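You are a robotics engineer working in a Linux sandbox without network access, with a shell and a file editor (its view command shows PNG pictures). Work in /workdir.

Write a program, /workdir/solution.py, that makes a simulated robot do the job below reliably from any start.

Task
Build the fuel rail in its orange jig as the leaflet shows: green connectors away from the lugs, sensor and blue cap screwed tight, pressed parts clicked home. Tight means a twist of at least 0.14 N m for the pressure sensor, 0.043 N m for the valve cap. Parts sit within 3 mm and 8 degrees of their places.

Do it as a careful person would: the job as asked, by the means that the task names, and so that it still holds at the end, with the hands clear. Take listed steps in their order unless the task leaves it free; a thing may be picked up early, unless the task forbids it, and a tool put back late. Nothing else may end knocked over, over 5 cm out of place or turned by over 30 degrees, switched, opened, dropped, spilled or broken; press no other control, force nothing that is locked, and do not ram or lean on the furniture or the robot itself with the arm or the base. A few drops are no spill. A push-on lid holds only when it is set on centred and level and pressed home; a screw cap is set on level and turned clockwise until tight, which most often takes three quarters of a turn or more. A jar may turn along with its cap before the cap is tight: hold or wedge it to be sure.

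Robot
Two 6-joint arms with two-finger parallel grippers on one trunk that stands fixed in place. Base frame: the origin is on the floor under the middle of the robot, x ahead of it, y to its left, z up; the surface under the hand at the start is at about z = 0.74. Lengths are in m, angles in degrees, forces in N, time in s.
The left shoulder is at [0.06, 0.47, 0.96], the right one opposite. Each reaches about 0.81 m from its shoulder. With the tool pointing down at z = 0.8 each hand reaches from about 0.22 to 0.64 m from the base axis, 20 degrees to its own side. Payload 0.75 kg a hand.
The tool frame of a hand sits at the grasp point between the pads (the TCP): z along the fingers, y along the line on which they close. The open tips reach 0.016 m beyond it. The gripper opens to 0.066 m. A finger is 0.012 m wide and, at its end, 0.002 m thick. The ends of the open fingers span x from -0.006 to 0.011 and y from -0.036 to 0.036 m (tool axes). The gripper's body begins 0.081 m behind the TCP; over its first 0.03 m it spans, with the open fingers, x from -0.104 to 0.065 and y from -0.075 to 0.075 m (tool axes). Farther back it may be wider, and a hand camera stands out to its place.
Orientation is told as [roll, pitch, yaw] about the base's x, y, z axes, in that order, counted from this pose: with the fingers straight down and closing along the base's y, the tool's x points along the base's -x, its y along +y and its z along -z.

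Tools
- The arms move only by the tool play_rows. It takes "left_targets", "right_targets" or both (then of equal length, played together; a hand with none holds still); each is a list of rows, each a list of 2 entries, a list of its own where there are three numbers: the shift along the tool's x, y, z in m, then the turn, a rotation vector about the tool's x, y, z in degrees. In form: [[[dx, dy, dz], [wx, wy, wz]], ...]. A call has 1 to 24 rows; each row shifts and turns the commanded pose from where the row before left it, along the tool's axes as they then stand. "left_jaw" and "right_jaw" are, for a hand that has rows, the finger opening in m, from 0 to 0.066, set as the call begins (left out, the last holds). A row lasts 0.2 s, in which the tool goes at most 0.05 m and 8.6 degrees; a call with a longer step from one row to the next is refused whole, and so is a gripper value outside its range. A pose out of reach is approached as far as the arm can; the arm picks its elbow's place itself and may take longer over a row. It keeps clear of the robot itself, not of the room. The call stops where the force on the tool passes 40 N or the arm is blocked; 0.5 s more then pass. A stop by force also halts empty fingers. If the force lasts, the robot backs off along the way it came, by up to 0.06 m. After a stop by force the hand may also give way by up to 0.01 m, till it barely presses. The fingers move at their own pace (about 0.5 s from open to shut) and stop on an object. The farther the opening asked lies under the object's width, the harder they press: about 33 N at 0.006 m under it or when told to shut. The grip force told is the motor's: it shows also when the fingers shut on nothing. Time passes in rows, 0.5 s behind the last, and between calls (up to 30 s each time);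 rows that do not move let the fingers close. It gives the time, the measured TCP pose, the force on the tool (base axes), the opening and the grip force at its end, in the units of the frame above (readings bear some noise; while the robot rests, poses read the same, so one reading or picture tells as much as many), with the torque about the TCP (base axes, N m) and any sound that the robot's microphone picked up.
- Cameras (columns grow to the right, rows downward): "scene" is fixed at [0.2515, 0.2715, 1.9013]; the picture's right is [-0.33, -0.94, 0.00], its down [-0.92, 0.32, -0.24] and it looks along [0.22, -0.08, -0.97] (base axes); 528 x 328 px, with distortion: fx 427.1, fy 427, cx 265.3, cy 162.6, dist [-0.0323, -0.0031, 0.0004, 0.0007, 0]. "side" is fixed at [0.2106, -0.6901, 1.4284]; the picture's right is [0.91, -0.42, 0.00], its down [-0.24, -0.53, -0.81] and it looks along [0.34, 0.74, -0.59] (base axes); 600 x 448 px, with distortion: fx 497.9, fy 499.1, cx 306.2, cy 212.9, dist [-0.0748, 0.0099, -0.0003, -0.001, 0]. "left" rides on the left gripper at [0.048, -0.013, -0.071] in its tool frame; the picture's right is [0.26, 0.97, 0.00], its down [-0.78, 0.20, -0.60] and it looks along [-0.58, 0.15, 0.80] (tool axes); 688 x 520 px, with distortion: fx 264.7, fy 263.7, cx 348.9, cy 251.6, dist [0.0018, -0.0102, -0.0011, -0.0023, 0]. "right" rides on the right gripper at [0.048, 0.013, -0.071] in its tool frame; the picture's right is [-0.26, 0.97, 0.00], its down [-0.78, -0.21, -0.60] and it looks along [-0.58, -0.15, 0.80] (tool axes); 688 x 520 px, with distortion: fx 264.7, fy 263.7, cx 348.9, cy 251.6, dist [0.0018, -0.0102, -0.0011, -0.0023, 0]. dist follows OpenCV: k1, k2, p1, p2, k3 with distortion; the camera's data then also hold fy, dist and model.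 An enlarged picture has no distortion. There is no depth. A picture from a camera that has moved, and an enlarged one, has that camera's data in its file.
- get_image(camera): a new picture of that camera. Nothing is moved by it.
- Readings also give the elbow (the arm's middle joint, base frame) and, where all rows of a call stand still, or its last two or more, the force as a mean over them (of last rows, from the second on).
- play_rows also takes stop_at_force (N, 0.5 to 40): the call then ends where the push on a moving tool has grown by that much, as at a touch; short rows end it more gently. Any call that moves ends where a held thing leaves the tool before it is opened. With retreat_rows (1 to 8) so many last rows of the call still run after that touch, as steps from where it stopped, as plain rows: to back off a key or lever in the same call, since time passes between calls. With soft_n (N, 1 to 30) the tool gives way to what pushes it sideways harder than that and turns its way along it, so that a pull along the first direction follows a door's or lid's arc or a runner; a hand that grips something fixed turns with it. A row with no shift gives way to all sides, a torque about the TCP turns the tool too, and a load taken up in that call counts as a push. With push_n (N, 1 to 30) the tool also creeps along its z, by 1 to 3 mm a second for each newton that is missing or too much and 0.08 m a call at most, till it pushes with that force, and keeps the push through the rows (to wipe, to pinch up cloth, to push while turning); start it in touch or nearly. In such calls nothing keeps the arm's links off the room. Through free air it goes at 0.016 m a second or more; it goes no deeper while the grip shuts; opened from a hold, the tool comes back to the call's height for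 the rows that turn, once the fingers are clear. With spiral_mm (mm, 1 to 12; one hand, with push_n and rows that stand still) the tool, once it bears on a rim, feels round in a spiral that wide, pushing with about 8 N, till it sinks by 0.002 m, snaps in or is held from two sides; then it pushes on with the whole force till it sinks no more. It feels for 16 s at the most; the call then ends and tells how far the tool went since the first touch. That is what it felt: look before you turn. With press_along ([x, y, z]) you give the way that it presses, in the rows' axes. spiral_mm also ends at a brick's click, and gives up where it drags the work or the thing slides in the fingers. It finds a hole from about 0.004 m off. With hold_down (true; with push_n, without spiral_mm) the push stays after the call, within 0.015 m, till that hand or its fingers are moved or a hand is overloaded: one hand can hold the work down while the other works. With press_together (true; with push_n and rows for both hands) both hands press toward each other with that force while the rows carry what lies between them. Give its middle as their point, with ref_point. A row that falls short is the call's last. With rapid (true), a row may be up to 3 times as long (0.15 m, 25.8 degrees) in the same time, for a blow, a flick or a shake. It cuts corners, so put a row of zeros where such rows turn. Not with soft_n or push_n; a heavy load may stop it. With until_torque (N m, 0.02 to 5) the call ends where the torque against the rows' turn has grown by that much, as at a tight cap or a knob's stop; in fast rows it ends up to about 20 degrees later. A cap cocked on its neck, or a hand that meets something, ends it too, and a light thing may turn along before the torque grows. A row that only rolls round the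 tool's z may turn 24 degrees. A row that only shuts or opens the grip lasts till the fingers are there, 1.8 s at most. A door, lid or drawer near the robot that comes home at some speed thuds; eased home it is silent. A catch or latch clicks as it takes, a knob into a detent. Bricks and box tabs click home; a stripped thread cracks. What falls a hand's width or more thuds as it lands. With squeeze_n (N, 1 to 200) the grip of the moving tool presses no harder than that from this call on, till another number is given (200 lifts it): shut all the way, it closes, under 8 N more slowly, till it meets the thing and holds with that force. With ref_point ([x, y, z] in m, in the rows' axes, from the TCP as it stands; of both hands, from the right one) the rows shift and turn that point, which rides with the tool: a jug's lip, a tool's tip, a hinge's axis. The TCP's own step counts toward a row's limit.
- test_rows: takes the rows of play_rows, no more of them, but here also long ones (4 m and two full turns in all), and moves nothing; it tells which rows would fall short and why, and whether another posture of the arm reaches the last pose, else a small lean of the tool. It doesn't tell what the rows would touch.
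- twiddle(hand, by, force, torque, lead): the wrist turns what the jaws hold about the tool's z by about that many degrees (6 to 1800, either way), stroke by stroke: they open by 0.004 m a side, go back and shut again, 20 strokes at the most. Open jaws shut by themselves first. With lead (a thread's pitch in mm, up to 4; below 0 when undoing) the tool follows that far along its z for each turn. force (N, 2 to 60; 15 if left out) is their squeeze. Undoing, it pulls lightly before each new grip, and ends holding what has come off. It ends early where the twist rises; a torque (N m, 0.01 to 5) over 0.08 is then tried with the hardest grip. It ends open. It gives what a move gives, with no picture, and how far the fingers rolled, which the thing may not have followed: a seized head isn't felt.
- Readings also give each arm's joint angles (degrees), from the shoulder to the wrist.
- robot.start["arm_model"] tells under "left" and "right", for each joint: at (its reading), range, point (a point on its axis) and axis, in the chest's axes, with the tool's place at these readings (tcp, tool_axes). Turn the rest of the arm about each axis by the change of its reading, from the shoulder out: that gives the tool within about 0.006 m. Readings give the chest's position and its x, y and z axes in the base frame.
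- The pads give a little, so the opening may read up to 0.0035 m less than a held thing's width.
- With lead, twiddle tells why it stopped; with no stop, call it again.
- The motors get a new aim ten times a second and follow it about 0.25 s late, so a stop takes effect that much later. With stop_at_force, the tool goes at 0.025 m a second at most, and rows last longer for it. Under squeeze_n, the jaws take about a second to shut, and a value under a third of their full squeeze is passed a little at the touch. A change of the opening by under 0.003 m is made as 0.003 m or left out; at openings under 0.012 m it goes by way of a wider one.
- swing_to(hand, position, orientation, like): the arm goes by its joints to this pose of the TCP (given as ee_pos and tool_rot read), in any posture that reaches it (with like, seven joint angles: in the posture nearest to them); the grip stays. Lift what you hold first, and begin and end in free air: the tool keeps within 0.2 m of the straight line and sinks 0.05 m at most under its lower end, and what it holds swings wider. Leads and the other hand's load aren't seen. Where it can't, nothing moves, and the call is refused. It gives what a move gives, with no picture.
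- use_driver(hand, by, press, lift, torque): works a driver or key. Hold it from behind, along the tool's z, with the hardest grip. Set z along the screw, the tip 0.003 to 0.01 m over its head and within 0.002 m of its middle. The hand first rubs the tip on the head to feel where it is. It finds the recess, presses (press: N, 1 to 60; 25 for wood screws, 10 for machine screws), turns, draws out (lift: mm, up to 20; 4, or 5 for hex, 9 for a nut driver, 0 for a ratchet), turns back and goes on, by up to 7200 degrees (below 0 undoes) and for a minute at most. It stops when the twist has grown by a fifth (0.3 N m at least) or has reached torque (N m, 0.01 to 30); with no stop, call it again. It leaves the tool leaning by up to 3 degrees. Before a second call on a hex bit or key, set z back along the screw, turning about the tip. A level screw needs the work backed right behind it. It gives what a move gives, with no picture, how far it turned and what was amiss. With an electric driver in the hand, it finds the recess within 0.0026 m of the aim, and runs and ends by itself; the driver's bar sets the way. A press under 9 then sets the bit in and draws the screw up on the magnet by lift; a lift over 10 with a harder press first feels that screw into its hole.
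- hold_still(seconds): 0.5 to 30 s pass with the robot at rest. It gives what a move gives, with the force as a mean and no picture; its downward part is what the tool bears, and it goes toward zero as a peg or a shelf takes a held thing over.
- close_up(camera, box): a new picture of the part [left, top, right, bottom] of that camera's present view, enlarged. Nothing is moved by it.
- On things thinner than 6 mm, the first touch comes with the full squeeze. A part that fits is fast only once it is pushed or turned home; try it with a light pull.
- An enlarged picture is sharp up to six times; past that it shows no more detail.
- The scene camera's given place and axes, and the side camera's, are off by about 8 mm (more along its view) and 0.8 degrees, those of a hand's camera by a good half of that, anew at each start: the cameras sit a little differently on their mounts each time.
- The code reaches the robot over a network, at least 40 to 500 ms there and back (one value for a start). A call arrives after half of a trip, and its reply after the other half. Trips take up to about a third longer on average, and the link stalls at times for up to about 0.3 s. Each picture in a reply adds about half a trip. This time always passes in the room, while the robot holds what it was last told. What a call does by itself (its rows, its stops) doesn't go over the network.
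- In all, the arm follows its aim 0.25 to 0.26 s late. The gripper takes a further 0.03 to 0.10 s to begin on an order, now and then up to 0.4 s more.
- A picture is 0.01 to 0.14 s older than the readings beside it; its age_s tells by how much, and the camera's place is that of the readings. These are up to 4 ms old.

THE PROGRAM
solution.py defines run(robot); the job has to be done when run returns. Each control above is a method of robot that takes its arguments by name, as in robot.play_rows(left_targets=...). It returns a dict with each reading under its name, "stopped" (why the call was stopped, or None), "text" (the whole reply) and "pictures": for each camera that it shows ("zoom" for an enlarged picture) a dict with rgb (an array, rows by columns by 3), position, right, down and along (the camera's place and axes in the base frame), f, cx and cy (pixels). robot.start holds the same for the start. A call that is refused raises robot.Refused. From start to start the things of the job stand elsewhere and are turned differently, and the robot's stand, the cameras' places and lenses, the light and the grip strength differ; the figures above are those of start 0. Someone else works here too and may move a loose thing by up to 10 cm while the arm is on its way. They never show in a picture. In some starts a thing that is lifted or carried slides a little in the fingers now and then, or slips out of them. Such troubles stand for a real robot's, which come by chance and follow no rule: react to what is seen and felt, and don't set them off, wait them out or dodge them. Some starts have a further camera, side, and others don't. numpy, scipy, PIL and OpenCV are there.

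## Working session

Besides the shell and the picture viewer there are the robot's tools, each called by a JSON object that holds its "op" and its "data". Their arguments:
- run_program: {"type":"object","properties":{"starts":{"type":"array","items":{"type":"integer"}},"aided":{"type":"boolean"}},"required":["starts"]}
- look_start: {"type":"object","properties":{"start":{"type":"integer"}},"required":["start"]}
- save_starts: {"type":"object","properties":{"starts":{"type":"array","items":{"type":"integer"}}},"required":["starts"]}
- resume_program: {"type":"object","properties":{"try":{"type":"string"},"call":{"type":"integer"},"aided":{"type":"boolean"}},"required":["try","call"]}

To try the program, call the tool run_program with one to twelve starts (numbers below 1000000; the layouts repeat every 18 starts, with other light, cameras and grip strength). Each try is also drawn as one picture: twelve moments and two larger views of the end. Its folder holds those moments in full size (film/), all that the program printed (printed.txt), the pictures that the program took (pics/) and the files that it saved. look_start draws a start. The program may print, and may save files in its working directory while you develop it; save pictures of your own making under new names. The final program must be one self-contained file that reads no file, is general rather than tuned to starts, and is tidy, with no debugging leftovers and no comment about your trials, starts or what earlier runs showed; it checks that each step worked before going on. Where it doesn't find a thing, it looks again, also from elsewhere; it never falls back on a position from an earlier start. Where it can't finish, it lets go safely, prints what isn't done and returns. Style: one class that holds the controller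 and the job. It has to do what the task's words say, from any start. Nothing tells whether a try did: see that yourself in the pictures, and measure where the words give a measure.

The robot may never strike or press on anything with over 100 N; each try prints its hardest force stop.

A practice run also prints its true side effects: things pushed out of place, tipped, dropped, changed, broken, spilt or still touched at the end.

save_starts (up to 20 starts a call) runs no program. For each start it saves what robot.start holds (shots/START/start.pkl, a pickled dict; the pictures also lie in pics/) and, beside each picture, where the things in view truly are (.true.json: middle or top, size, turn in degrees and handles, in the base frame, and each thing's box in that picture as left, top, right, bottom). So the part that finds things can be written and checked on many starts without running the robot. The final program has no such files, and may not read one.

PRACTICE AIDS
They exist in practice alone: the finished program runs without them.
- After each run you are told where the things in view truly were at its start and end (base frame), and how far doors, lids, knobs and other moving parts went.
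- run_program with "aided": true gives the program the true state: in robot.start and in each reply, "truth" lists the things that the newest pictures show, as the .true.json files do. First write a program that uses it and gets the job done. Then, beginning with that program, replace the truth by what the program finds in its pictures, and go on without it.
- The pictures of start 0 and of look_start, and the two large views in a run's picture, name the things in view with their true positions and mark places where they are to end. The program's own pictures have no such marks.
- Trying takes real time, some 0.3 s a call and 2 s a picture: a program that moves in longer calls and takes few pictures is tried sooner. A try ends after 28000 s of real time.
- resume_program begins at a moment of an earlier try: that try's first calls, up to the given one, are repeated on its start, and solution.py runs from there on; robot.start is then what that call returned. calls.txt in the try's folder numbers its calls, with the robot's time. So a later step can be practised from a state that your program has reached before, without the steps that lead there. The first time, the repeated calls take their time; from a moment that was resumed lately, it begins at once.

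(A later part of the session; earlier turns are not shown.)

```bash
cd /workdir; wc -l src/*.py; ls runs/036_start0 | head -80; cat runs/036_start4/log.txt | head -150
```

```text
   160 src/a_base.py
   332 src/b_shapes.py
   276 src/c_vision.py
   417 src/d_control.py
    64 src/e_setup.py
   185 src/f_find.py
   218 src/g_handle.py
   349 src/h_fit.py
  2001 total
calls.txt
drives.pkl
f0111_1.jpg
f0117_2.jpg
f0123_3.jpg
f0129_4.jpg
f0135_5.jpg
f0142_6.jpg
f0148_7.jpg
f0155_8.jpg
f0185_10.jpg
f0185_9.jpg
f0188_11.jpg
f0194_12.jpg
f0194_13.jpg
f0210_14.jpg
f0210_15.jpg
f0213_16.jpg
f0219_17.jpg
f0219_18.jpg
f0236_19.jpg
f0236_20.jpg
f0240_21.jpg
f0246_22.jpg
f0254_23.jpg
f0260_24.jpg
f0260_25.jpg
f0312_26.jpg
f0312_27.jpg
f0315_28.jpg
f0324_29.jpg
f0332_30.jpg
f0332_31.jpg
f0405_32.jpg
f0405_33.jpg
f0408_34.jpg
f0416_35.jpg
f0425_36.jpg
f0425_37.jpg
f0446_38.jpg
f0446_39.jpg
f0449_40.jpg
f0457_41.jpg
f0467_42.jpg
f0467_43.jpg
f0476_44.jpg
f0476_45.jpg
film
film.png
log.txt
pics
printed.txt
solution.py
state0107.pkl
state0185.pkl
state0210.pkl
state0236.pkl
state0312.pkl
state0405.pkl
state0446.pkl
state0492.pkl
tape.pkl
#10 t=11 cpu=1 camera left 0.85 [-1.7   0.89 -5.22] [ 0.79 -0.33  0.09]
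#38 t=65 cpu=3 camera right 0.85 [ 3.5  -1.01 -6.45] [0.37 0.07 0.42]
#59 t=111 cpu=5 survey None 2000.0
#111 t=187 cpu=7 views 32
#111 t=187 cpu=36 surveyed; missing [] rss 475 105
#111 t=187 cpu=36 checkpoint survey
#111 t=187 cpu=36 STEP rail [0. 0.]
#111 t=187 cpu=45 take rail [ -0.1 120.    0.3] tilt 0
#113 t=221 cpu=45   follow rail f0113_1.jpg merit 0.71 [0.  0.  0.1] [ 0.1 -0.   0. ]
#116 t=225 cpu=45   close_on right w 22.0 end 0 lean 20 open 21.6 [2.4 0.1] q [32. 50. 68. -2. 41.  5.]
#119 t=229 cpu=46   follow rail f0119_2.jpg merit 0.75 [-0.   0.3 -0.1] [-0.2  0.   0.1]
#123 t=236 cpu=46 put down True [-10.  131.6   0.3]
#123 t=236 cpu=46 take rail [-10.  131.6   0.3] tilt 0
#125 t=237 cpu=47   follow rail f0125_3.jpg merit 0.75 [-1.3  0.7  0.2] [0.1 0.  0.3]
#128 t=242 cpu=47   close_on right w 22.0 end 0 lean 20 open 21.6 [2.1 1.3] q [32. 54. 61.  0. 44. -0.]
#131 t=246 cpu=47   follow rail f0131_4.jpg merit 0.75 [-0.1  0.3  0.1] [-0.2 -0.   0.1]
#135 t=252 cpu=47 put down True [-50.9 124.    0.3]
#135 t=252 cpu=47 take rail [-50.9 124.    0.3] tilt 0
#137 t=253 cpu=48   follow rail f0137_5.jpg merit 0.75 [-2.   2.2  0.1] [0.1 0.  0.3]
#140 t=258 cpu=48   close_on right w 22.0 end 0 lean 25 open 21.6 [0.6 1.2] q [37. 54. 61. -3. 39.  8.]
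#143 t=262 cpu=48   follow rail f0143_6.jpg merit 0.74 [ 0.1  0.1 -0.1] [-0.   0.2 -0.1]
#147 t=268 cpu=48 put down True [-31.4 144.1   0.3]
#147 t=268 cpu=48 take rail [-31.4 144.1   0.3] tilt 0
#149 t=270 cpu=49   follow rail f0149_7.jpg merit 0.76 [-0.   0.6  0.1] [ 0.1 -0.1 -0. ]
#152 t=275 cpu=49   close_on right w 22.0 end 0 lean 30 open 21.6 [0.9 1.5] q [34. 52. 66. -5. 31. 10.]
#155 t=278 cpu=49   follow rail f0155_8.jpg merit 0.75 [-0.   0.2  0.1] [ 0.1  0.2 -0.1]
#159 t=284 cpu=49 put down True [-28.6 149.1   0.3]
#159 t=284 cpu=49 take rail [-28.6 149.1   0.3] tilt 0
#161 t=286 cpu=49   follow rail f0161_9.jpg merit 0.77 [-0.7  1.7  0.3] [ 0.2  0.  -0.1]
#164 t=291 cpu=49   close_on right w 22.0 end 0 lean 30 open 21.6 [0.6 0.8] q [ 32.  53.  64.   7.  32. -11.]
#167 t=299 cpu=50   follow rail f0167_10.jpg merit 0.73 [ 0.   0.1 -0.3] [-0.   0.1  0.1]
#171 t=305 cpu=50 put down True [-286.  -123.2    0.3]
#171 t=305 cpu=50 take rail [-286.  -123.2    0.3] tilt 0
#175 t=317 cpu=51   follow rail f0175_11.jpg merit 0.72 [-0.1  1.3  0.1] [ 0.1  0.2 -0.2]
#178 t=322 cpu=51   close_on left w 22.0 end 0 lean 0 open 21.2 [ 1.  -0.1] q [ 49.  34.  98.   1.  53. -19.]
#181 t=331 cpu=57   follow rail f0181_12.jpg merit 0.77 [ 0.6  0.1 -0. ] [-0.  -0.5 -0.3]
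#185 t=337 cpu=57 put down True [-295.1 -121.7    0.3]
#185 t=337 cpu=57 take rail [-295.1 -121.7    0.3] tilt 0
#187 t=339 cpu=57   follow rail f0187_13.jpg merit 0.63 [-1.2 -0.5 -0.1] [0.1 0.2 0.1]
#190 t=344 cpu=57   close_on left w 22.0 end 0 lean 0 open 21.2 [-0.7  0.3] q [ 48.  32. 100.   1.  51. -19.]
#193 t=352 cpu=63   follow rail f0193_14.jpg merit 0.75 [0.4 0.1 0.1] [ 0.  -0.2  0.1]
#197 t=358 cpu=63 put down True [-317.6 -127.4    0.3]
#197 t=358 cpu=63 checkpoint rail FAILED
```

```bash
cd /workdir; cat src/d_control.py
```

```text
# ---------------------------------------------------------------- controller and job

PICTURE = np.array([688.0, 520.0])
MAP_CORNER, MAP_SIZE = np.array([-1000, -700]), (1500, 2000)
ARM_DOUBT = np.r_[60, 60, 8, np.array([0.5, 0.5, 4, 2, 1, 1, 4, 3, 4]) * DEG, 0.5, 0.4, 0.7, np.array([0.3] * 3) * DEG]
POSE_NOISE = scatter(0.3, 0.08)
SAG = np.array([0, 0.225, 0.13, 1.0, 0.6, 1.0]) * DEG
FRICTION = np.array([0.15, 0.7, 0.33, 0.25, 0.25, 0.25]) * DEG
OPEN = 66.0
WEIGHTS = {'rail': 4.0}
SQUEEZES = {'ring': 4}
PUSHES = {'rail': 9, 'valve cap': 7, 'sensor': 7, 'ring': 7, 'nozzle cap': 7}
PITCHES = {'valve cap': 1.2, 'sensor': 1.5}
KEYED, LYING, LAID = ('rail', 'injector'), ('injector', 'sensor', 'bush'), ('rail', 'ring', 'nozzle cap')
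HANDING, SETTING = 2.5, 3.5
RIM = 1.3
SLIP_TWIST, SENSOR_TWIST = 0.09, 0.26
HEXAGON_HEIGHT, HEXAGON_OPENING = 17.0, 36.0
COUNTS = {'injector': 4, 'ring': 4, 'nozzle cap': 4, 'bush': 2}
LIKELY, SURE = 0.45, 0.55


def leaflet():
    """The steps in their order: what goes where, how far it has to go in, and the drawing and pose of its host."""
    def step(kind, host, x, y, entry, seat):
        return Record(kind=kind, host=host, seat=host[1] @ shift(x, y, seat), depth=entry - seat,
                      short=0.0, part=None, done=False)

    rail = DRAWINGS['rail'], RAIL_SEAT
    injectors = [step('injector', rail, x, 0, 32, 21) for x in CUPS]
    nozzles = [(DRAWINGS['injector'], injector.seat) for injector in injectors]
    return [step('rail', (FIXTURE, np.eye(4)), 0, 0, 39, 26), step('inlet cap', rail, 179, 0, 58, 43),
            step('damper', rail, 93, 0, 28, 17.5), step('valve cap', rail, -93, 0, 36, 28.4),
            step('sensor', rail, 0, 0, 28, 19.6), *[step('bush', rail, x, LUG_HOLE, 10, 2.8) for x in (-93, 93)], *injectors,
            *[step('ring', nozzle, 0, 0, 78.3, 55) for nozzle in nozzles],
            *[step('nozzle cap', nozzle, 0, 0, 78.3, 65) for nozzle in nozzles]]


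class FuelRailJob:
    """Calibrates both arms on the jig, finds the parts and builds them in, in the leaflet's order."""

    def __init__(self, robot):
        self.robot, self.reading = robot, robot.start
        self.rng = np.random.default_rng(0)
        self.base = shift(z=-TABLE_HEIGHT)
        self.fixed, self.barred = [], np.zeros(MAP_SIZE, np.uint8)
        self.parts = [Record(kind=kind, drawing=shape, weight=WEIGHTS.get(kind, 0.2), pose=None)
                      for kind, shape in DRAWINGS.items() for _ in range(COUNTS.get(kind, 1))]
        self.steps, self.maps, self.clicked = leaflet(), {}, False
        self.arms = [self.new_arm(name, side) for name, side in SIDES.items()]

    # ------------------------------------------------------------ readings and calibration

    def new_arm(self, name, side):
        shoulder = shift(*np.round(np.array(self.reading['chest position']) * 1000) + [60, -470 * side, 0])
        arm = Record(name=name, side=side, shoulder=shoulder, errors=np.zeros(18), doubt=np.diag(ARM_DOUBT ** 2),
                     sightings=[], bias=np.zeros((2, 6)), grey=np.full(3, 128.0), held=None, jaw=OPEN)
        self.read(arm)
        arm.command = arm.told
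        arm.camera = arm.told_camera = inverse(shoulder @ links(side, arm.q)[-1]) @ \
            self.camera_pose(self.reading['pictures'][name])
        return arm

    @staticmethod
    def camera_pose(picture):
        axes = Rotation.from_matrix(np.c_[picture['right'], picture['down'], picture['along']]).as_matrix()
        return frame(axes, np.array(picture['position']) * 1000)

    def read(self, arm):
        """Takes the newest readings; the tool's pose is told more finely than the joints, so both are used."""
        name = arm.name
        rotation = Rotation.from_euler('xyz', self.reading[name + '_tool_rot'], degrees=True).as_matrix()
        arm.told = frame(rotation @ FINGERS_DOWN, np.array(self.reading[name + '_ee_pos']) * 1000)
        q = np.delete(self.reading[name + '_joint angles'], 2) * DEG
        frames = arm.shoulder @ links(arm.side, q)
        weights = np.repeat([0.0075, 1], 3)
        slopes = adjoint(frame(frames[-1, :3, :3].T, 0)) @ jacobian(arm.side, frames, frames[-1, :3, 3])
        arm.q = q + np.linalg.lstsq(np.vstack([slopes * weights[:, None], np.eye(6)]),
                                    np.r_[difference(frames[-1], arm.told) * weights, np.zeros(6)], rcond=None)[0]
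        arm.opening = self.reading[name + '_grip_width'] * 1000

    def call(self, control, **arguments):
        self.reading = getattr(self.robot, control)(**arguments)
        self.clicked |= any(line.startswith('heard') and ('snap' in line or 'click' in line)
                            for line in self.reading['text'].splitlines())
        for arm in self.arms:
            self.read(arm)
        return self.reading

    def frames(self, arm, q):
        """The true frames of the joints and the tool at these joint readings."""
        frames = self.base @ arm.shoulder @ nudge(arm.errors[:6]) @ links(arm.side, q + arm.errors[6:12])
        frames[-1] = frames[-1] @ nudge(arm.errors[12:])
        return frames

    def pose(self, arm, q=None):
        return self.frames(arm, arm.q if q is None else q)[-1]

    def shoulder(self, arm):
        return self.frames(arm, arm.q)[0, :3, 3]

    def joints(self, arm, poses):
        """The joint readings that truly bring the tool to these poses, and whether the arm can take them."""
        root = self.base @ arm.shoulder @ nudge(arm.errors[:6])
        q, reached = joints_for(arm.side, inverse(root) @ poses @ inverse(nudge(arm.errors[12:])))
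        q = q - arm.errors[6:12]
        return q, reached & ((q > JOINT_LIMITS[0]) & (q < JOINT_LIMITS[1])).all(-1)

    def camera_slopes(self, arm, q):
        """The camera's pose, and how it changes with each of the arm's errors."""
        frames = self.frames(arm, q)
        camera = frames[-1] @ arm.camera
        slopes = np.c_[adjoint(inverse(camera) @ self.base @ arm.shoulder @ nudge(arm.errors[:6])),
                       adjoint(frame(camera[:3, :3].T, 0)) @ jacobian(arm.side, frames, camera[:3, 3]),
                       adjoint(inverse(arm.camera))]
        return camera, slopes

    def calibrate(self, arm, rounds):
        """Fits the arm's errors to all its sightings of the jig, trusting those less that stand out."""
        for _ in range(rounds):
            normal, pull = np.diag(ARM_DOUBT ** -2.0), -arm.errors / ARM_DOUBT ** 2
            for sighting in arm.sightings:
                camera, slopes = self.camera_slopes(arm, sighting.q)
                miss = difference(camera, sighting.camera)
                weight = sighting.weight / (1 + (rounds == 1) * miss @ sighting.weight @ miss / 30)
                normal += slopes.T @ weight @ slopes
                pull += slopes.T @ weight @ miss
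            arm.doubt = np.linalg.inv(normal)
            arm.errors = arm.errors + arm.doubt @ pull

    # ------------------------------------------------------------ pictures

    def picture(self, arm, points=None, zoom=1.0, middle=PICTURE / 2):
        """A view from the arm's camera, enlarged round a pixel, or round points of the world as far as they fit."""
        if points is not None:
            in_camera = carried(inverse(self.pose(arm) @ arm.camera), np.reshape(points, (-1, 3)))
            pixels = project(self.lenses[arm.name], in_camera)
            middle = (pixels.min(0) + pixels.max(0)) / 2
            zoom = np.clip((PICTURE / (np.ptp(pixels, axis=0) + 1)).min(), 1, zoom)
        corner = np.clip(middle - PICTURE / zoom / 2, 0, PICTURE - PICTURE / zoom)
        box = np.r_[corner, corner + PICTURE / zoom].round().tolist()
        return self.view_of(arm, self.robot.close_up(camera=arm.name, box=box)['pictures']['zoom'])

    def view_of(self, arm, shot):
        tool = inverse(arm.shoulder) @ self.camera_pose(shot) @ inverse(arm.told_camera)
        view = Record(arm=arm, q=joints_for(arm.side, tool)[0], opening=arm.opening, focal=shot['f'],
                      centre=np.array([shot['cx'], shot['cy']]), masked=np.ones(shot['rgb'].shape[:2], np.uint8))
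        view.pose = self.pose(arm, view.q) @ arm.camera
        view.masked[4:-4, 4:-4] = 0
        for side in (1, -1):
            for k in range(len(FINGER) - 1):
                corners = carried(inverse(arm.camera), finger_corners(side, arm.opening, FINGER[k:k + 2]))
                fill(view.masked, project(view, corners), 1)
        view.masked = cv2.dilate(view.masked, np.ones((7, 7), np.uint8))
        pixels = np.argwhere(view.masked[::12, ::12] == 0) * 12
        spots = on_level(view, pixels[:, ::-1], 0.0)
        on_table = (self.heights(spots, 20) == 0) & self.on_bench(spots)
        if on_table.sum() > 150:
            arm.grey = np.median(shot['rgb'][tuple(pixels[on_table].T)], axis=0) + 1.0
        view.tones = tones_of(shot['rgb'], arm.grey)
        return view

    def on_bench(self, points, margin=0.0):
        x, y, _ = np.moveaxis(carried(inverse(self.base), points), -1, 0)
        return (x > 200 + margin) & (x < 820 - margin) & (abs(y) < 690 - margin)

    def find_camera(self, arm):
        """Finds where the camera sits on its hand from the fingers' edges at three openings."""
        shots = []
        for opening in (OPEN, 45.0, 24.0):
            self.grip(arm, opening)
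            view = self.picture(arm, carried(self.pose(arm), (0, 0, 5)), 2.2)
            view.masked[4:-4, 4:-4] = 0
            shots.append((view, fingertip_drawing(arm.opening)))
        doubt, best = scatter(3.5, 0.5), None
        to_camera = adjoint(inverse(arm.told_camera))
        for view, fingers in shots[:2] * 2:
            view.pose = arm.told_camera
            at_middle = adjoint(shift(*-fingers.middle) @ arm.told_camera)
            pose = search(view, fingers, np.eye(4), at_middle @ doubt @ at_middle.T, self.rng)
            fits = []
            for other, drawn in shots:
                other.pose = arm.told_camera
                at_middle = adjoint(shift(*-drawn.middle) @ arm.told_camera)
                fits.append(refine([other], drawn, pose, at_middle @ scatter(3.5, 0.3) @ at_middle.T,
                                   (5, 3, 2, 1.5, 1.2), expected=np.eye(4)))
            score = np.mean([fit.score for fit in fits])
            if best is None or score > best.score:
                evidence = sum(fit.evidence for fit in fits) + to_camera.T @ np.linalg.inv(doubt) @ to_camera * 1e-3
                step = np.linalg.solve(evidence, sum(fit.evidence @ difference(pose, fit.pose) for fit in fits))
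                best = Record(score=score, pose=pose @ nudge(step))
            if best.score > 0.7:
                break
        arm.camera = inverse(best.pose) @ arm.told_camera
        return best.score

    def sight_jig(self, view, doubt=None):
        """Looks for the jig in a view; where it is found, the view's pose and the arm's calibration are mended."""
        arm = view.arm
        view.pose, slopes = self.camera_slopes(arm, view.q)
        to_middle = adjoint(shift(*-FIXTURE.middle) @ view.pose)
        if doubt is None:
            doubt = to_middle @ (slopes @ arm.doubt @ slopes.T + 4 * POSE_NOISE) @ to_middle.T
        blockers = self.blockers()
        for attempt in range(3):
            start = np.eye(4)
            if attempt or np.trace(doubt[:3, :3]) > 3:
                start = search(view, FIXTURE, start, doubt * (1 + attempt), self.rng, blockers)
            fit = refine([view], FIXTURE, start, doubt * 9, (2, 1.5, 1, 1, 0.8), blockers, np.eye(4))
            if fit.count < 60:
                break
            if fit.score > 0.66:
                view.pose = inverse(fit.pose) @ view.pose
                to_camera = adjoint(view.pose)
                doubt = np.linalg.inv(to_camera.T @ fit.evidence @ to_camera + np.linalg.inv(scatter(50, 10)))
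                arm.sightings.append(Record(q=view.q, camera=view.pose, weight=np.linalg.inv(doubt + POSE_NOISE)))
                self.calibrate(arm, 3 if len(arm.sightings) < 5 else 1)
                return True
        return False

    # ------------------------------------------------------------ room to move

    def blockers(self, but=None):
        return [(part.drawing, part.pose) for part in self.parts if part is not but and part.pose is not None]

    def heights(self, points, margin, but=None):
        """The height of the highest thing within a margin of each point."""
        things = self.fixed + self.blockers(but)
        state = b''.join(pose.round(1).tobytes() for _, pose in things)
        if state not in self.maps:
            heights = self.barred.copy()
            hulls = [carried(pose, hull) for shape, pose in things for hull in shape.hulls]
            for hull in sorted(hulls, key=lambda corners: corners[:, 2].max()):
                fill(heights, hull[:, :2] - MAP_CORNER, int(np.clip(hull[:, 2].max().round(), 0, 255)))
            self.maps = dict(list(self.maps.items())[-1:] + [(state, {0: heights})])
        maps = self.maps[state]
        if margin not in maps:
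            outline_kind = cv2.MORPH_ELLIPSE if margin < 8 else cv2.MORPH_RECT
            maps[margin] = cv2.dilate(maps[0], cv2.getStructuringElement(outline_kind, (2 * margin + 1,) * 2))
        cells = np.clip((points[..., :2] - MAP_CORNER).round().astype(int), 0, np.array(MAP_SIZE[::-1]) - 1)
        return maps[margin][cells[..., 1], cells[..., 0]]

    def headroom(self, poses, points, margin, but=None, floor=0):
        """How high the lowest of some points that ride with the tool stays over what lies under it."""
        spots = points @ np.swapaxes(poses[..., :3, :3], -1, -2) + poses[..., None, :3, 3]
        heights = self.heights(spots, margin, but)
        return (spots[..., 2] - np.where(heights == 255, 330, np.maximum(heights, floor, dtype=float))).min(-1)

    @contextmanager
    def as_built(self, steps):
        """For the while, the parts of these steps count as standing in their seats."""
        fixed, self.fixed = self.fixed, self.fixed + [(DRAWINGS[step.kind], step.seat) for step in steps]
        yield
        self.fixed = fixed

    def riders(self, arm):
        """Points on the hand and on what it holds."""
        points = [fingers(max(arm.jaw, arm.opening))[::3], HAND_SKIN[::2]]
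        if arm.held:
            points.append(carried(arm.held.in_hand, arm.held.drawing.skin))
        return np.vstack(points)

    # ------------------------------------------------------------ motion

    def yielding(self, arm, q, force, point):
        """How far the joints give under a force at a point of the tool frame."""
        frames = self.frames(arm, q)
        return jacobian(arm.side, frames, carried(frames[-1], point))[:3].T @ force / JOINT_STIFFNESS

    def lag(self, arm, q, way):
        """How far the joints stay off their aim after moving one way (1, -1) or while they rest (0)."""
        sag = SAG * weight_torques(arm.side, q)
        if arm.held:
            sag = sag + self.yielding(arm, q, (0, 0, -arm.held.weight), arm.held.in_hand[:3, 3])
        return sag - way * (FRICTION + [0, 0.3, 0, 0, 0, 0] * abs(sag)) + arm.bias[0] + way * arm.bias[1]

    def send(self, arm, aims, **options):
        """Plays joint aims as rows; tells whether they ran through."""
        poses, last = [], arm.command
        for aim in aims:
            pose = arm.shoulder @ links(arm.side, aim)[-1]
            step = difference(last, pose)
            count = int(max(np.linalg.norm(step[:3]) / 49, np.linalg.norm(step[3:]) / (8.5 * DEG))) + 1
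            poses += [last @ nudge(step * (k + 1) / count) for k in range(count)]
            last = pose
        for batch in np.array_split(poses, (len(poses) + 23) // 24):
            steps = [difference(a, b) for a, b in zip([arm.command, *batch], batch)]
            rows = [[(step[:3] / 1000).tolist(), (step[3:] / DEG).tolist()] for step in steps]
            reply = self.call('play_rows', **{arm.name + '_targets': rows, arm.name + '_jaw': arm.jaw / 1000},
                              **options)
            arm.command = batch[-1]
            if reply['stopped'] or np.linalg.norm(arm.command[:3, 3] - arm.told[:3, 3]) > 45:
                arm.command = arm.told
                self.anchor(arm)
                return False
        return True

    def anchor(self, arm):
        """Orders the arm to where it is: this takes off any push, and makes its commanded pose known anew."""
        aim = arm.q - self.lag(arm, arm.q, 0)
        pose = arm.shoulder @ links(arm.side, aim)[-1]
        angles = Rotation.from_matrix(pose[:3, :3] @ FINGERS_DOWN).as_euler('xyz', degrees=True)
        with suppress(self.robot.Refused):
            self.call('swing_to', hand=arm.name, position=(pose[:3, 3] / 1000).tolist(), orientation=angles.tolist(),
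                      like=np.insert(aim / DEG, 2, 0).tolist())
            arm.command = pose

    def overloaded(self, arm, q):
        return arm.held is not None and shoulder_load(q, arm.held.weight) > SHOULDER_LIFTS + 0.25

    def spared(self, arm, path):
        """Far out, the shoulder holds a heavy load but can't raise it: there the elbow has to make the height."""
        eased = [arm.q]
        for q in path:
            if q[1] < eased[-1][1] and self.overloaded(arm, eased[-1]):
                wanted, held = self.frames(arm, q), np.r_[q[0], eased[-1][1], q[2:]]
                for _ in range(4):
                    elbow, wrist = self.frames(arm, held)[[2, 4], :3, 3]
                    held[2] += (wrist[2] - wanted[4, 2, 3]) / np.linalg.norm((wrist - elbow)[:2])
                    held[2] = max(held[2], JOINT_LIMITS[0, 2] + 5 * DEG)
                q = self.joints(arm, shift(*(self.frames(arm, held)[4, :3, 3] - wanted[4, :3, 3])) @ wanted[-1])[0]
                q[1] = held[1]
            eased.append(q)
        return eased[1:]

    def aims(self, arm, path, push=0.0):
        """Aims that lead each joint along a path by its friction, and press the fingertips down; the last way too."""
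        aims, way = [], np.zeros(6)
        for last, q in zip([arm.q, *path], path):
            way = np.clip(way + (q - last) / (0.03 * DEG), -1, 1)
            aims.append(q - self.lag(arm, q, way) + self.yielding(arm, q, (0, 0, -push), (PAD_X, 0, TIP)))
        return aims, way

    def drive(self, arm, path, exact=False):
        """Takes the joints along a path, and leaves them where they don't creep."""
        if exact:
            self.anchor(arm)
        path = self.spared(arm, path)
        (aims, way), last = self.aims(arm, path), path[-1]
        moved = abs(last - arm.q) > 0.25 * DEG
        arrived = self.send(arm, aims + aims[-1:] * (2 if exact else 1) + [last - self.lag(arm, last, 0)])
        if arrived and exact:
            miss = np.clip(arm.q - last, -0.4 * DEG, 0.4 * DEG) * moved
            arm.bias += 0.1 * np.array([miss, miss * way])
        return arrived

    def straight(self, arm, start, goal, step):
        """The joint path along a straight line of the tool."""
        way = difference(start, goal)
        count = int(max(np.linalg.norm(way[:3]) / step, np.linalg.norm(way[3:]) / (min(step / 4, 7) * DEG))) + 1
        return list(self.joints(arm, np.array([start @ nudge(way * (k + 1) / count) for k in range(count)]))[0])

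    def move(self, arm, goal, step=20.0, exact=False):
        return self.drive(arm, self.straight(arm, self.pose(arm), goal, step), exact)

    def crossing(self, arm, start, goal, count):
        """The joint path from one pose to another; the rail is kept level on it, by turning about the wrist."""
        path = np.linspace(*self.joints(arm, np.array([start, goal]))[0], count + 1)
        if not arm.held or arm.held.kind != 'rail':
            return list(path)
        wrists = np.array([self.pose(arm, q) for q in path]) @ shift(z=-HAND)
        up = wrists[:, :3, :3] @ arm.held.in_hand[:3, 2]
        wrists[1:-1, :3, :3] = (Rotation.from_rotvec(np.cross(up, (0, 0, 1))).as_matrix() @ wrists[:, :3, :3])[1:-1]
        return list(self.joints(arm, wrists @ shift(z=HAND))[0])

    def route(self, arm, goal):
        """The joint path up, across as low as is safe, and down to a pose, and how much headroom it lacks."""
        start, riders = self.pose(arm), self.riders(arm)
        level, lack = min(start[2, 3], goal[2, 3]), 0.0
        pace, floor = (0.6, 0) if arm.held and arm.held.kind == 'rail' else (1.0, 25)
        for _ in range(8):
            level += np.clip(lack + 2, 8, 60) * (lack > 0)
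            tops = [shift(z=max(level - pose[2, 3], 0)) @ pose for pose in (start, goal)]
            probes = np.array([self.pose(arm, q) for q in self.spared(arm, self.crossing(arm, *tops, 20))])
            steps = np.array([difference(u, v) for u, v in zip(probes, probes[1:])])
            length = np.linalg.norm(steps[:, :3], axis=1).sum()
            lack = min(22, 8 + length / 8) - self.headroom(probes, riders, 20, floor=floor * (length > 150)).min()
            if lack <= 0:
                break
        count = int(max(length / 42, np.linalg.norm(steps[:, 3:], axis=1).sum() / (7.8 * DEG)) / pace) + 1
        path = self.straight(arm, start, tops[0], 35 * pace) if tops[0][2, 3] > start[2, 3] else []
        path += self.crossing(arm, *tops, count)[1:]
        if tops[1][2, 3] > goal[2, 3]:
            path += self.straight(arm, tops[1], goal, 30 * pace)
        before = path[-2] if len(path) > 1 else arm.q
        return path[:-1] + [0.75 * path[-1] + 0.25 * before, path[-1]], lack

    def travel(self, arm, goal, exact=False, alone=True):
        """Goes to a pose after the other arm has made room; a stop by the joints' friction is tried again."""
        if alone:
            self.park(self.other(arm))
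        for _ in range(4):
            arrived = self.drive(arm, self.route(arm, goal)[0], exact)
            if arrived or self.slipped(arm):
                return not self.slipped(arm)
        return False

    def grip(self, arm, opening, **options):
        arm.jaw = opening
        still = [[[0, 0, 0], [0, 0, 0]]]
        self.call('play_rows', **{arm.name + '_targets': still, arm.name + '_jaw': opening / 1000}, **options)

    def park(self, arm):
        pose = self.base @ frame(FINGERS_DOWN, (250, -600 * arm.side, TABLE_HEIGHT + 270))
        if np.linalg.norm(self.pose(arm)[:3, 3] - pose[:3, 3]) > 40:
            self.travel(arm, pose, alone=False)

    def other(self, arm):
        return self.arms[arm is self.arms[0]]

    def facing(self, arm, point, distance, turns, aside=-0.12):
        """Tool poses, turned as given, from which the camera sees a point just past the fingertips."""
        poses = np.array(turns)
        poses[..., :3, 3] = point - poses[..., :3, :3] @ (arm.camera[:3, 3] + distance * unit(np.array([aside, 0, 1])))
        return poses
```

```bash
cd /workdir; cat src/g_handle.py
```

```text
    # ------------------------------------------------------------ choosing grasps

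    def effort(self, arm, poses, spans, part):
        """How awkward and how tight tool poses are, with the fingers shut and open as far as their spans tell."""
        lean, (q, usable) = np.pi - slant(poses), self.joints(arm, poses)
        usable &= lean < 52 * DEG
        stretched = (shoulder_load(q, part.weight) > SHOULDER_LIFTS) * (1 + np.maximum(8 - q[:, 2] / 8 / DEG, 0) ** 2)
        cost, spans = np.where(usable, 2 * lean + strain(q) + stretched, np.inf), np.broadcast_to(spans, (len(q), 2))
        for shut, wide in np.unique(spans[usable], axis=0):
            rows = (spans == (shut, wide)).all(1)
            for opening, margin, price in ((wide, 1, np.inf), (shut, 1, np.inf), (wide, 3, 1.5), (wide, 6, 0.4)):
                rows &= np.isfinite(cost)
                cost[rows] += np.where(self.headroom(poses[rows], fingers(opening), margin, part) < 0.8, price, 0)
            room = self.headroom(poses[rows], HAND_SKIN, 8, part)
            cost[rows] += np.where(room < 6, np.inf, np.maximum(25 - room, 0) / 25)
        return cost

    def delivery_effort(self, arm, poses):
        """The effort of taking what the arm holds to these tool poses."""
        cost = self.effort(arm, poses, grasps_of(arm.held.kind).spans[arm.held.grasp], arm.held)
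        if self.overloaded(arm, arm.q):
            cost[self.joints(arm, poses)[0][:, 1] < arm.q[1] + 0.5 * DEG] = np.inf
        return cost

    @staticmethod
    def askew(kind, leans):
        """The drawback of fitting a part whose axis leans against the hand's."""
        return 0.0 if kind == 'rail' else np.where(abs(leans) < 41 * DEG, (leans / (12 * DEG)) ** 2, np.inf)

    @staticmethod
    def over_a_stroke(kind, costs):
        """From the efforts at each spin, the worst in the quarter turn that a screwed part has to make from there."""
        return np.max([np.roll(costs, k, -1) for k in range(7)], axis=0) if kind in PITCHES else costs

    def fitting_efforts(self, part, seat):
        """For each arm and grasp, the effort of fitting the part with it."""
        grasps = grasps_of(part.kind)
        drawbacks = np.where(grasps.ends == TOP, grasps.drawbacks + self.askew(part.kind, grasps.leans), np.inf)
        costs, rows = np.array([drawbacks, drawbacks]), np.isfinite(drawbacks)
        for arm, cost in zip(self.arms, costs):
            cost[rows] += self.effort(arm, seat @ inverse(grasps.poses[rows]), grasps.spans[rows], part)
            if part.kind not in KEYED:
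                spun = self.over_a_stroke(part.kind, cost.reshape(-1, len(SPINS)))
                cost[:] = np.repeat(spun.min(1), len(SPINS))
        return costs

    def picking_efforts(self, part, pose, fitting):
        """For each arm and grasp, the effort of picking the part up at a pose and of all that has to follow."""
        grasps, costs = grasps_of(part.kind), []
        poses, stands = pose @ inverse(grasps.poses), (part.kind not in LYING) & (abs(grasps.leans) < 41 * DEG)
        for arm, own, other in zip(self.arms, fitting, fitting[::-1]):
            too_far = shoulder_load(self.joints(arm, poses)[0], part.weight) > SHOULDER_LIFTS
            handing = np.where((grasps.ends == FOOT) & (abs(grasps.leans) > 55 * DEG), HANDING + other.min(), np.inf)
            setting = SETTING + np.where(stands | (part.kind == 'rail'), 0, HANDING) + fitting.min()
            costs.append(self.effort(arm, poses, grasps.spans, part) + grasps.drawbacks +
                         np.where(too_far, setting + SETTING, np.min([own, handing, setting], axis=0)))
        return np.array(costs)

    def plan_meeting(self, giver, fitting):
        """The other arm's best grasp on what the giver holds, its effort, and where the giver should hold it out."""
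        part, taker, best = giver.held, self.other(giver), Record(cost=np.inf)
        grasps, costs = grasps_of(part.kind), fitting[self.arms.index(taker)].copy()
        takes, rows = part.in_hand @ inverse(grasps.poses), np.argsort(costs)[:150]
        for opening in np.unique(grasps.openings[rows]):
            same = rows[grasps.openings[rows] == opening]
            points = np.vstack([fingers(opening), fingers(opening - 9), HAND_SKIN[::2]])
            points = points @ np.swapaxes(takes[same, :3, :3], 1, 2) + takes[same, None, :3, 3]
            gaps = distance_from(hand_hulls(giver.opening + 3), points).min(1)
            costs[same] += np.where(gaps > 1.5, 4 / np.maximum(gaps, 1.5), np.inf)
        lean, heading, yaw = self.rng.uniform((0, -np.pi, -np.pi), (80 * DEG, np.pi, np.pi), (4000, 3)).T
        spots = carried(self.base, self.rng.uniform((290, -90, 80), (460, 90, 190), (4000, 3)) + (0, 0, TABLE_HEIGHT))
        poses = shift(*spots.T) @ turn('z', heading) @ turn('x', lean) @ turn('z', yaw) @ frame(FINGERS_DOWN, 0)
        for grasp in rows[np.argsort(costs[rows])[:8]]:
            cost, hands = costs[grasp] + spots[:, 2] / 150, ((giver, poses), (taker, poses @ takes[grasp]))
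            for arm, options in hands:
                q, usable = self.joints(arm, options)
                cost = cost + np.where(usable, strain(q) + 0.3 * (np.pi - slant(options)) ** 4, np.inf)
            for k in np.argsort(cost)[:20]:
                if cost[k] < best.cost and all(self.headroom(options[k], self.riders(arm), 30) > 25
                                               for arm, options in hands):
                    best = Record(cost=cost[k], grasp=grasp, pose=poses[k], fitting=costs[grasp])
        return best

    def rests_for(self, part):
        """The turns in which a held part is best set down: steady, with the fingers side by side over the table."""
        tilts = (0,) if part.kind in ('rail', 'ring') else (0, 90, 180)
        spins = {'rail': 360, 'injector': 180, 'sensor': 60}.get(part.kind, 15)
        rests = np.array([turn('y', tilt * DEG) @ turn('z', spin * DEG) for tilt in tilts
                          for spin in range(0, 360, spins)])
        rests[:, 2, 3] = 0.3 - (part.drawing.corners @ rests[:, 2, :3].T).min(0)
        hands = rests @ inverse(part.in_hand)
        awry = abs(hands[:, 2, 1]) + 9 * (np.pi - slant(hands) > 52 * DEG) + (part.kind in LYING) * abs(rests[:, 2, 2])
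        return rests[awry < awry.min() + 0.1]

    def plan_setting(self, arm, fitting):
        """A free place on the table for what the arm holds, from which it is best taken further."""
        part, rests, count = arm.held, self.rests_for(arm.held), 20000
        spots = np.c_[self.rng.uniform(240, 700, count), self.rng.normal(0, 260, count), np.zeros(count)]
        poses = shift(*(carried(self.base, spots) * (1, 1, 0)).T) @ turn('z', self.rng.uniform(0, 2 * np.pi, count)) @ \
            rests[self.rng.integers(len(rests), size=count)]
        q, usable = self.joints(arm, poses @ inverse(part.in_hand))
        usable &= (strain(q) < 4) & (q[:, 1] > (arm.q[1] if self.overloaded(arm, arm.q) else -np.pi))
        poses, swings = poses[usable][:2500], abs(q - arm.q).max(1)[usable][:2500]
        points = part.drawing.skin[::3] @ np.swapaxes(poses[:, :3, :3], 1, 2) + poses[:, None, :3, 3]
        free = ((self.heights(points, 22) == 0) & self.on_bench(points, 30)).all(1)
        poses = poses[free]
        costs = self.delivery_effort(arm, poses @ inverse(part.in_hand)) / 2 + swings[free]
        rows = [k for k in np.argsort(costs + self.rng.uniform(0, 1.2, len(costs)))[:40] if np.isfinite(costs[k])]
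        with self.as_built(self.steps[:self.last_step(part)]):
            rows.sort(key=lambda k: costs[k] + self.picking_efforts(part, poses[k], fitting).min())
        return next((pose for pose in poses[rows]
                     if self.route(arm, shift(z=20) @ pose @ inverse(part.in_hand))[1] < 8), None)

    # ------------------------------------------------------------ handling

    def slipped(self, arm):
        """Whether the fingers have shut on nothing where they should hold a part."""
        return arm.held is not None and arm.opening < grasps_of(arm.held.kind).widths[arm.held.grasp] - 6

    def standoff(self, arm, pose, part):
        """A pose back along the tool's axis, with room for the hand, from which the camera sees the work."""
        poses = pose @ shift(z=-np.arange(50, 130, 10))
        return poses[np.argmax(self.headroom(poses, self.riders(arm), 5, part) > 6)]

    def close_on(self, arm, part, grasp, pose):
        """Comes in along the tool's axis and shuts the fingers on a part; gives its pose in the hand, if it is there."""
        grasps = grasps_of(part.kind)
        arm.jaw, planned = grasps.openings[grasp], grasps.poses[grasp]
        goal = pose @ inverse(planned)
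        near = goal @ shift(z=-30)
        if self.drive(arm, self.straight(arm, self.pose(arm), near, 20) + self.straight(arm, near, goal, 6), True):
            spot = carried(inverse(planned), (PAD_X, 0, BITES[0][0]))
            miss = carried(inverse(self.pose(arm)) @ pose, spot) - carried(planned, spot)
            self.grip(arm, 0.0, squeeze_n=SQUEEZES.get(part.kind, 200))
            if -6 < arm.opening - grasps.widths[grasp] < 2.5:
                return shift(*miss * (1, 0, 1)) @ planned
        self.grip(arm, grasps.openings[grasp])
        self.move(arm, self.pose(arm) @ shift(z=-40), 12)
        return None

    def let_go(self, arm, back=40):
        """Opens the fingers and draws them back along their axis."""
        part, arm.held = arm.held, None
        self.grip(arm, max(grasps_of(part.kind).openings[part.grasp], arm.jaw))
        self.move(arm, self.pose(arm) @ shift(z=-back), 12)

    def take(self, part, fitting):
        """Grips a part with the grasp that suits what follows, after a close look at it; gives the arm that has it."""
        grasps, arm = grasps_of(part.kind), None
        for _ in range(4):
            costs, poses = self.picking_efforts(part, part.pose, fitting), part.pose @ inverse(grasps.poses)
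            if arm:
                swings = np.arccos(np.clip(((poses[:, :3, :3] * self.pose(arm)[:3, :3]).sum((1, 2)) - 1) / 2, -1, 1))
                costs += 0.7
                costs[self.arms.index(arm)] += np.minimum(swings, 0.7) - 0.7
            index, grasp = np.unravel_index(costs.argmin(), costs.shape)
            if np.isinf(costs.min()):
                return None
            if arm is self.arms[index] and swings[grasp] < 0.7:
                break
            arm = self.arms[index]
            arm.jaw = min(grasps.openings[grasp] + 20, OPEN)
            self.travel(arm, self.standoff(arm, poses[grasp], part))
            if not self.examine(arm, part):
                self.look_for(part)
                return None
        in_hand = self.close_on(arm, part, grasp, part.pose)
        if in_hand is None:
            return None
        arm.held, part.in_hand, part.grasp, part.pose = part, in_hand, grasp, None
        return arm

    def pick(self, part, fitting):
        arm = self.take(part, fitting)
        if arm:
            self.move(arm, shift(z=30) @ self.pose(arm), 8)
        return arm

    def still_holds(self, arm):
        """Tells whether the part is still in the hand; one that has slipped out is looked for."""
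        if self.slipped(arm):
            part, arm.held = arm.held, None
            part.pose = self.pose(arm) @ part.in_hand
            self.grip(arm, grasps_of(part.kind).openings[part.grasp])
            self.move(arm, shift(z=50) @ self.pose(arm), 15)
            self.look_for(part)
        return arm.held is not None

    def put_down(self, arm, fitting):
        """Sets the held part on a free place of the table; tells whether there was one."""
        part, pose = arm.held, self.plan_setting(arm, fitting)
        if pose is not None and self.travel(arm, shift(z=20) @ pose @ inverse(part.in_hand)):
            self.examine_held(arm, self.picture(arm, self.framing(part, self.pose(arm) @ part.in_hand, 8), 3))
            self.move(arm, pose @ inverse(part.in_hand), 4, True)
            part.pose = pose
            self.let_go(arm)
        return pose is not None

    def hand_over(self, giver, meeting):
        """The giver holds the part out by its foot, and the other hand takes it by its top."""
        part, taker = giver.held, self.other(giver)
        grasps = grasps_of(part.kind)
        if not self.travel(giver, meeting.pose):
            return
        pose = self.pose(giver) @ part.in_hand
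        goal, taker.jaw = pose @ inverse(grasps.poses[meeting.grasp]), min(grasps.openings[meeting.grasp] + 20, OPEN)
        self.travel(taker, goal @ shift(z=-130), alone=False)
        self.move(taker, goal @ shift(z=-50), 30)
        view = self.picture(taker, self.framing(part, pose, 8), 3)
        fit = self.follow(view, part.drawing, pose, self.grip_doubt(part, 1.0),
                          [(fingertip_drawing(giver.opening), self.pose(giver))])
        in_hand = self.close_on(taker, part, meeting.grasp, fit.pose) if fit.merit > LIKELY else None
        if in_hand is None:
            self.move(taker, goal @ shift(z=-130), 30)
            return
        self.let_go(giver, 110)
        taker.held, part.in_hand, part.grasp = part, in_hand, meeting.grasp
```

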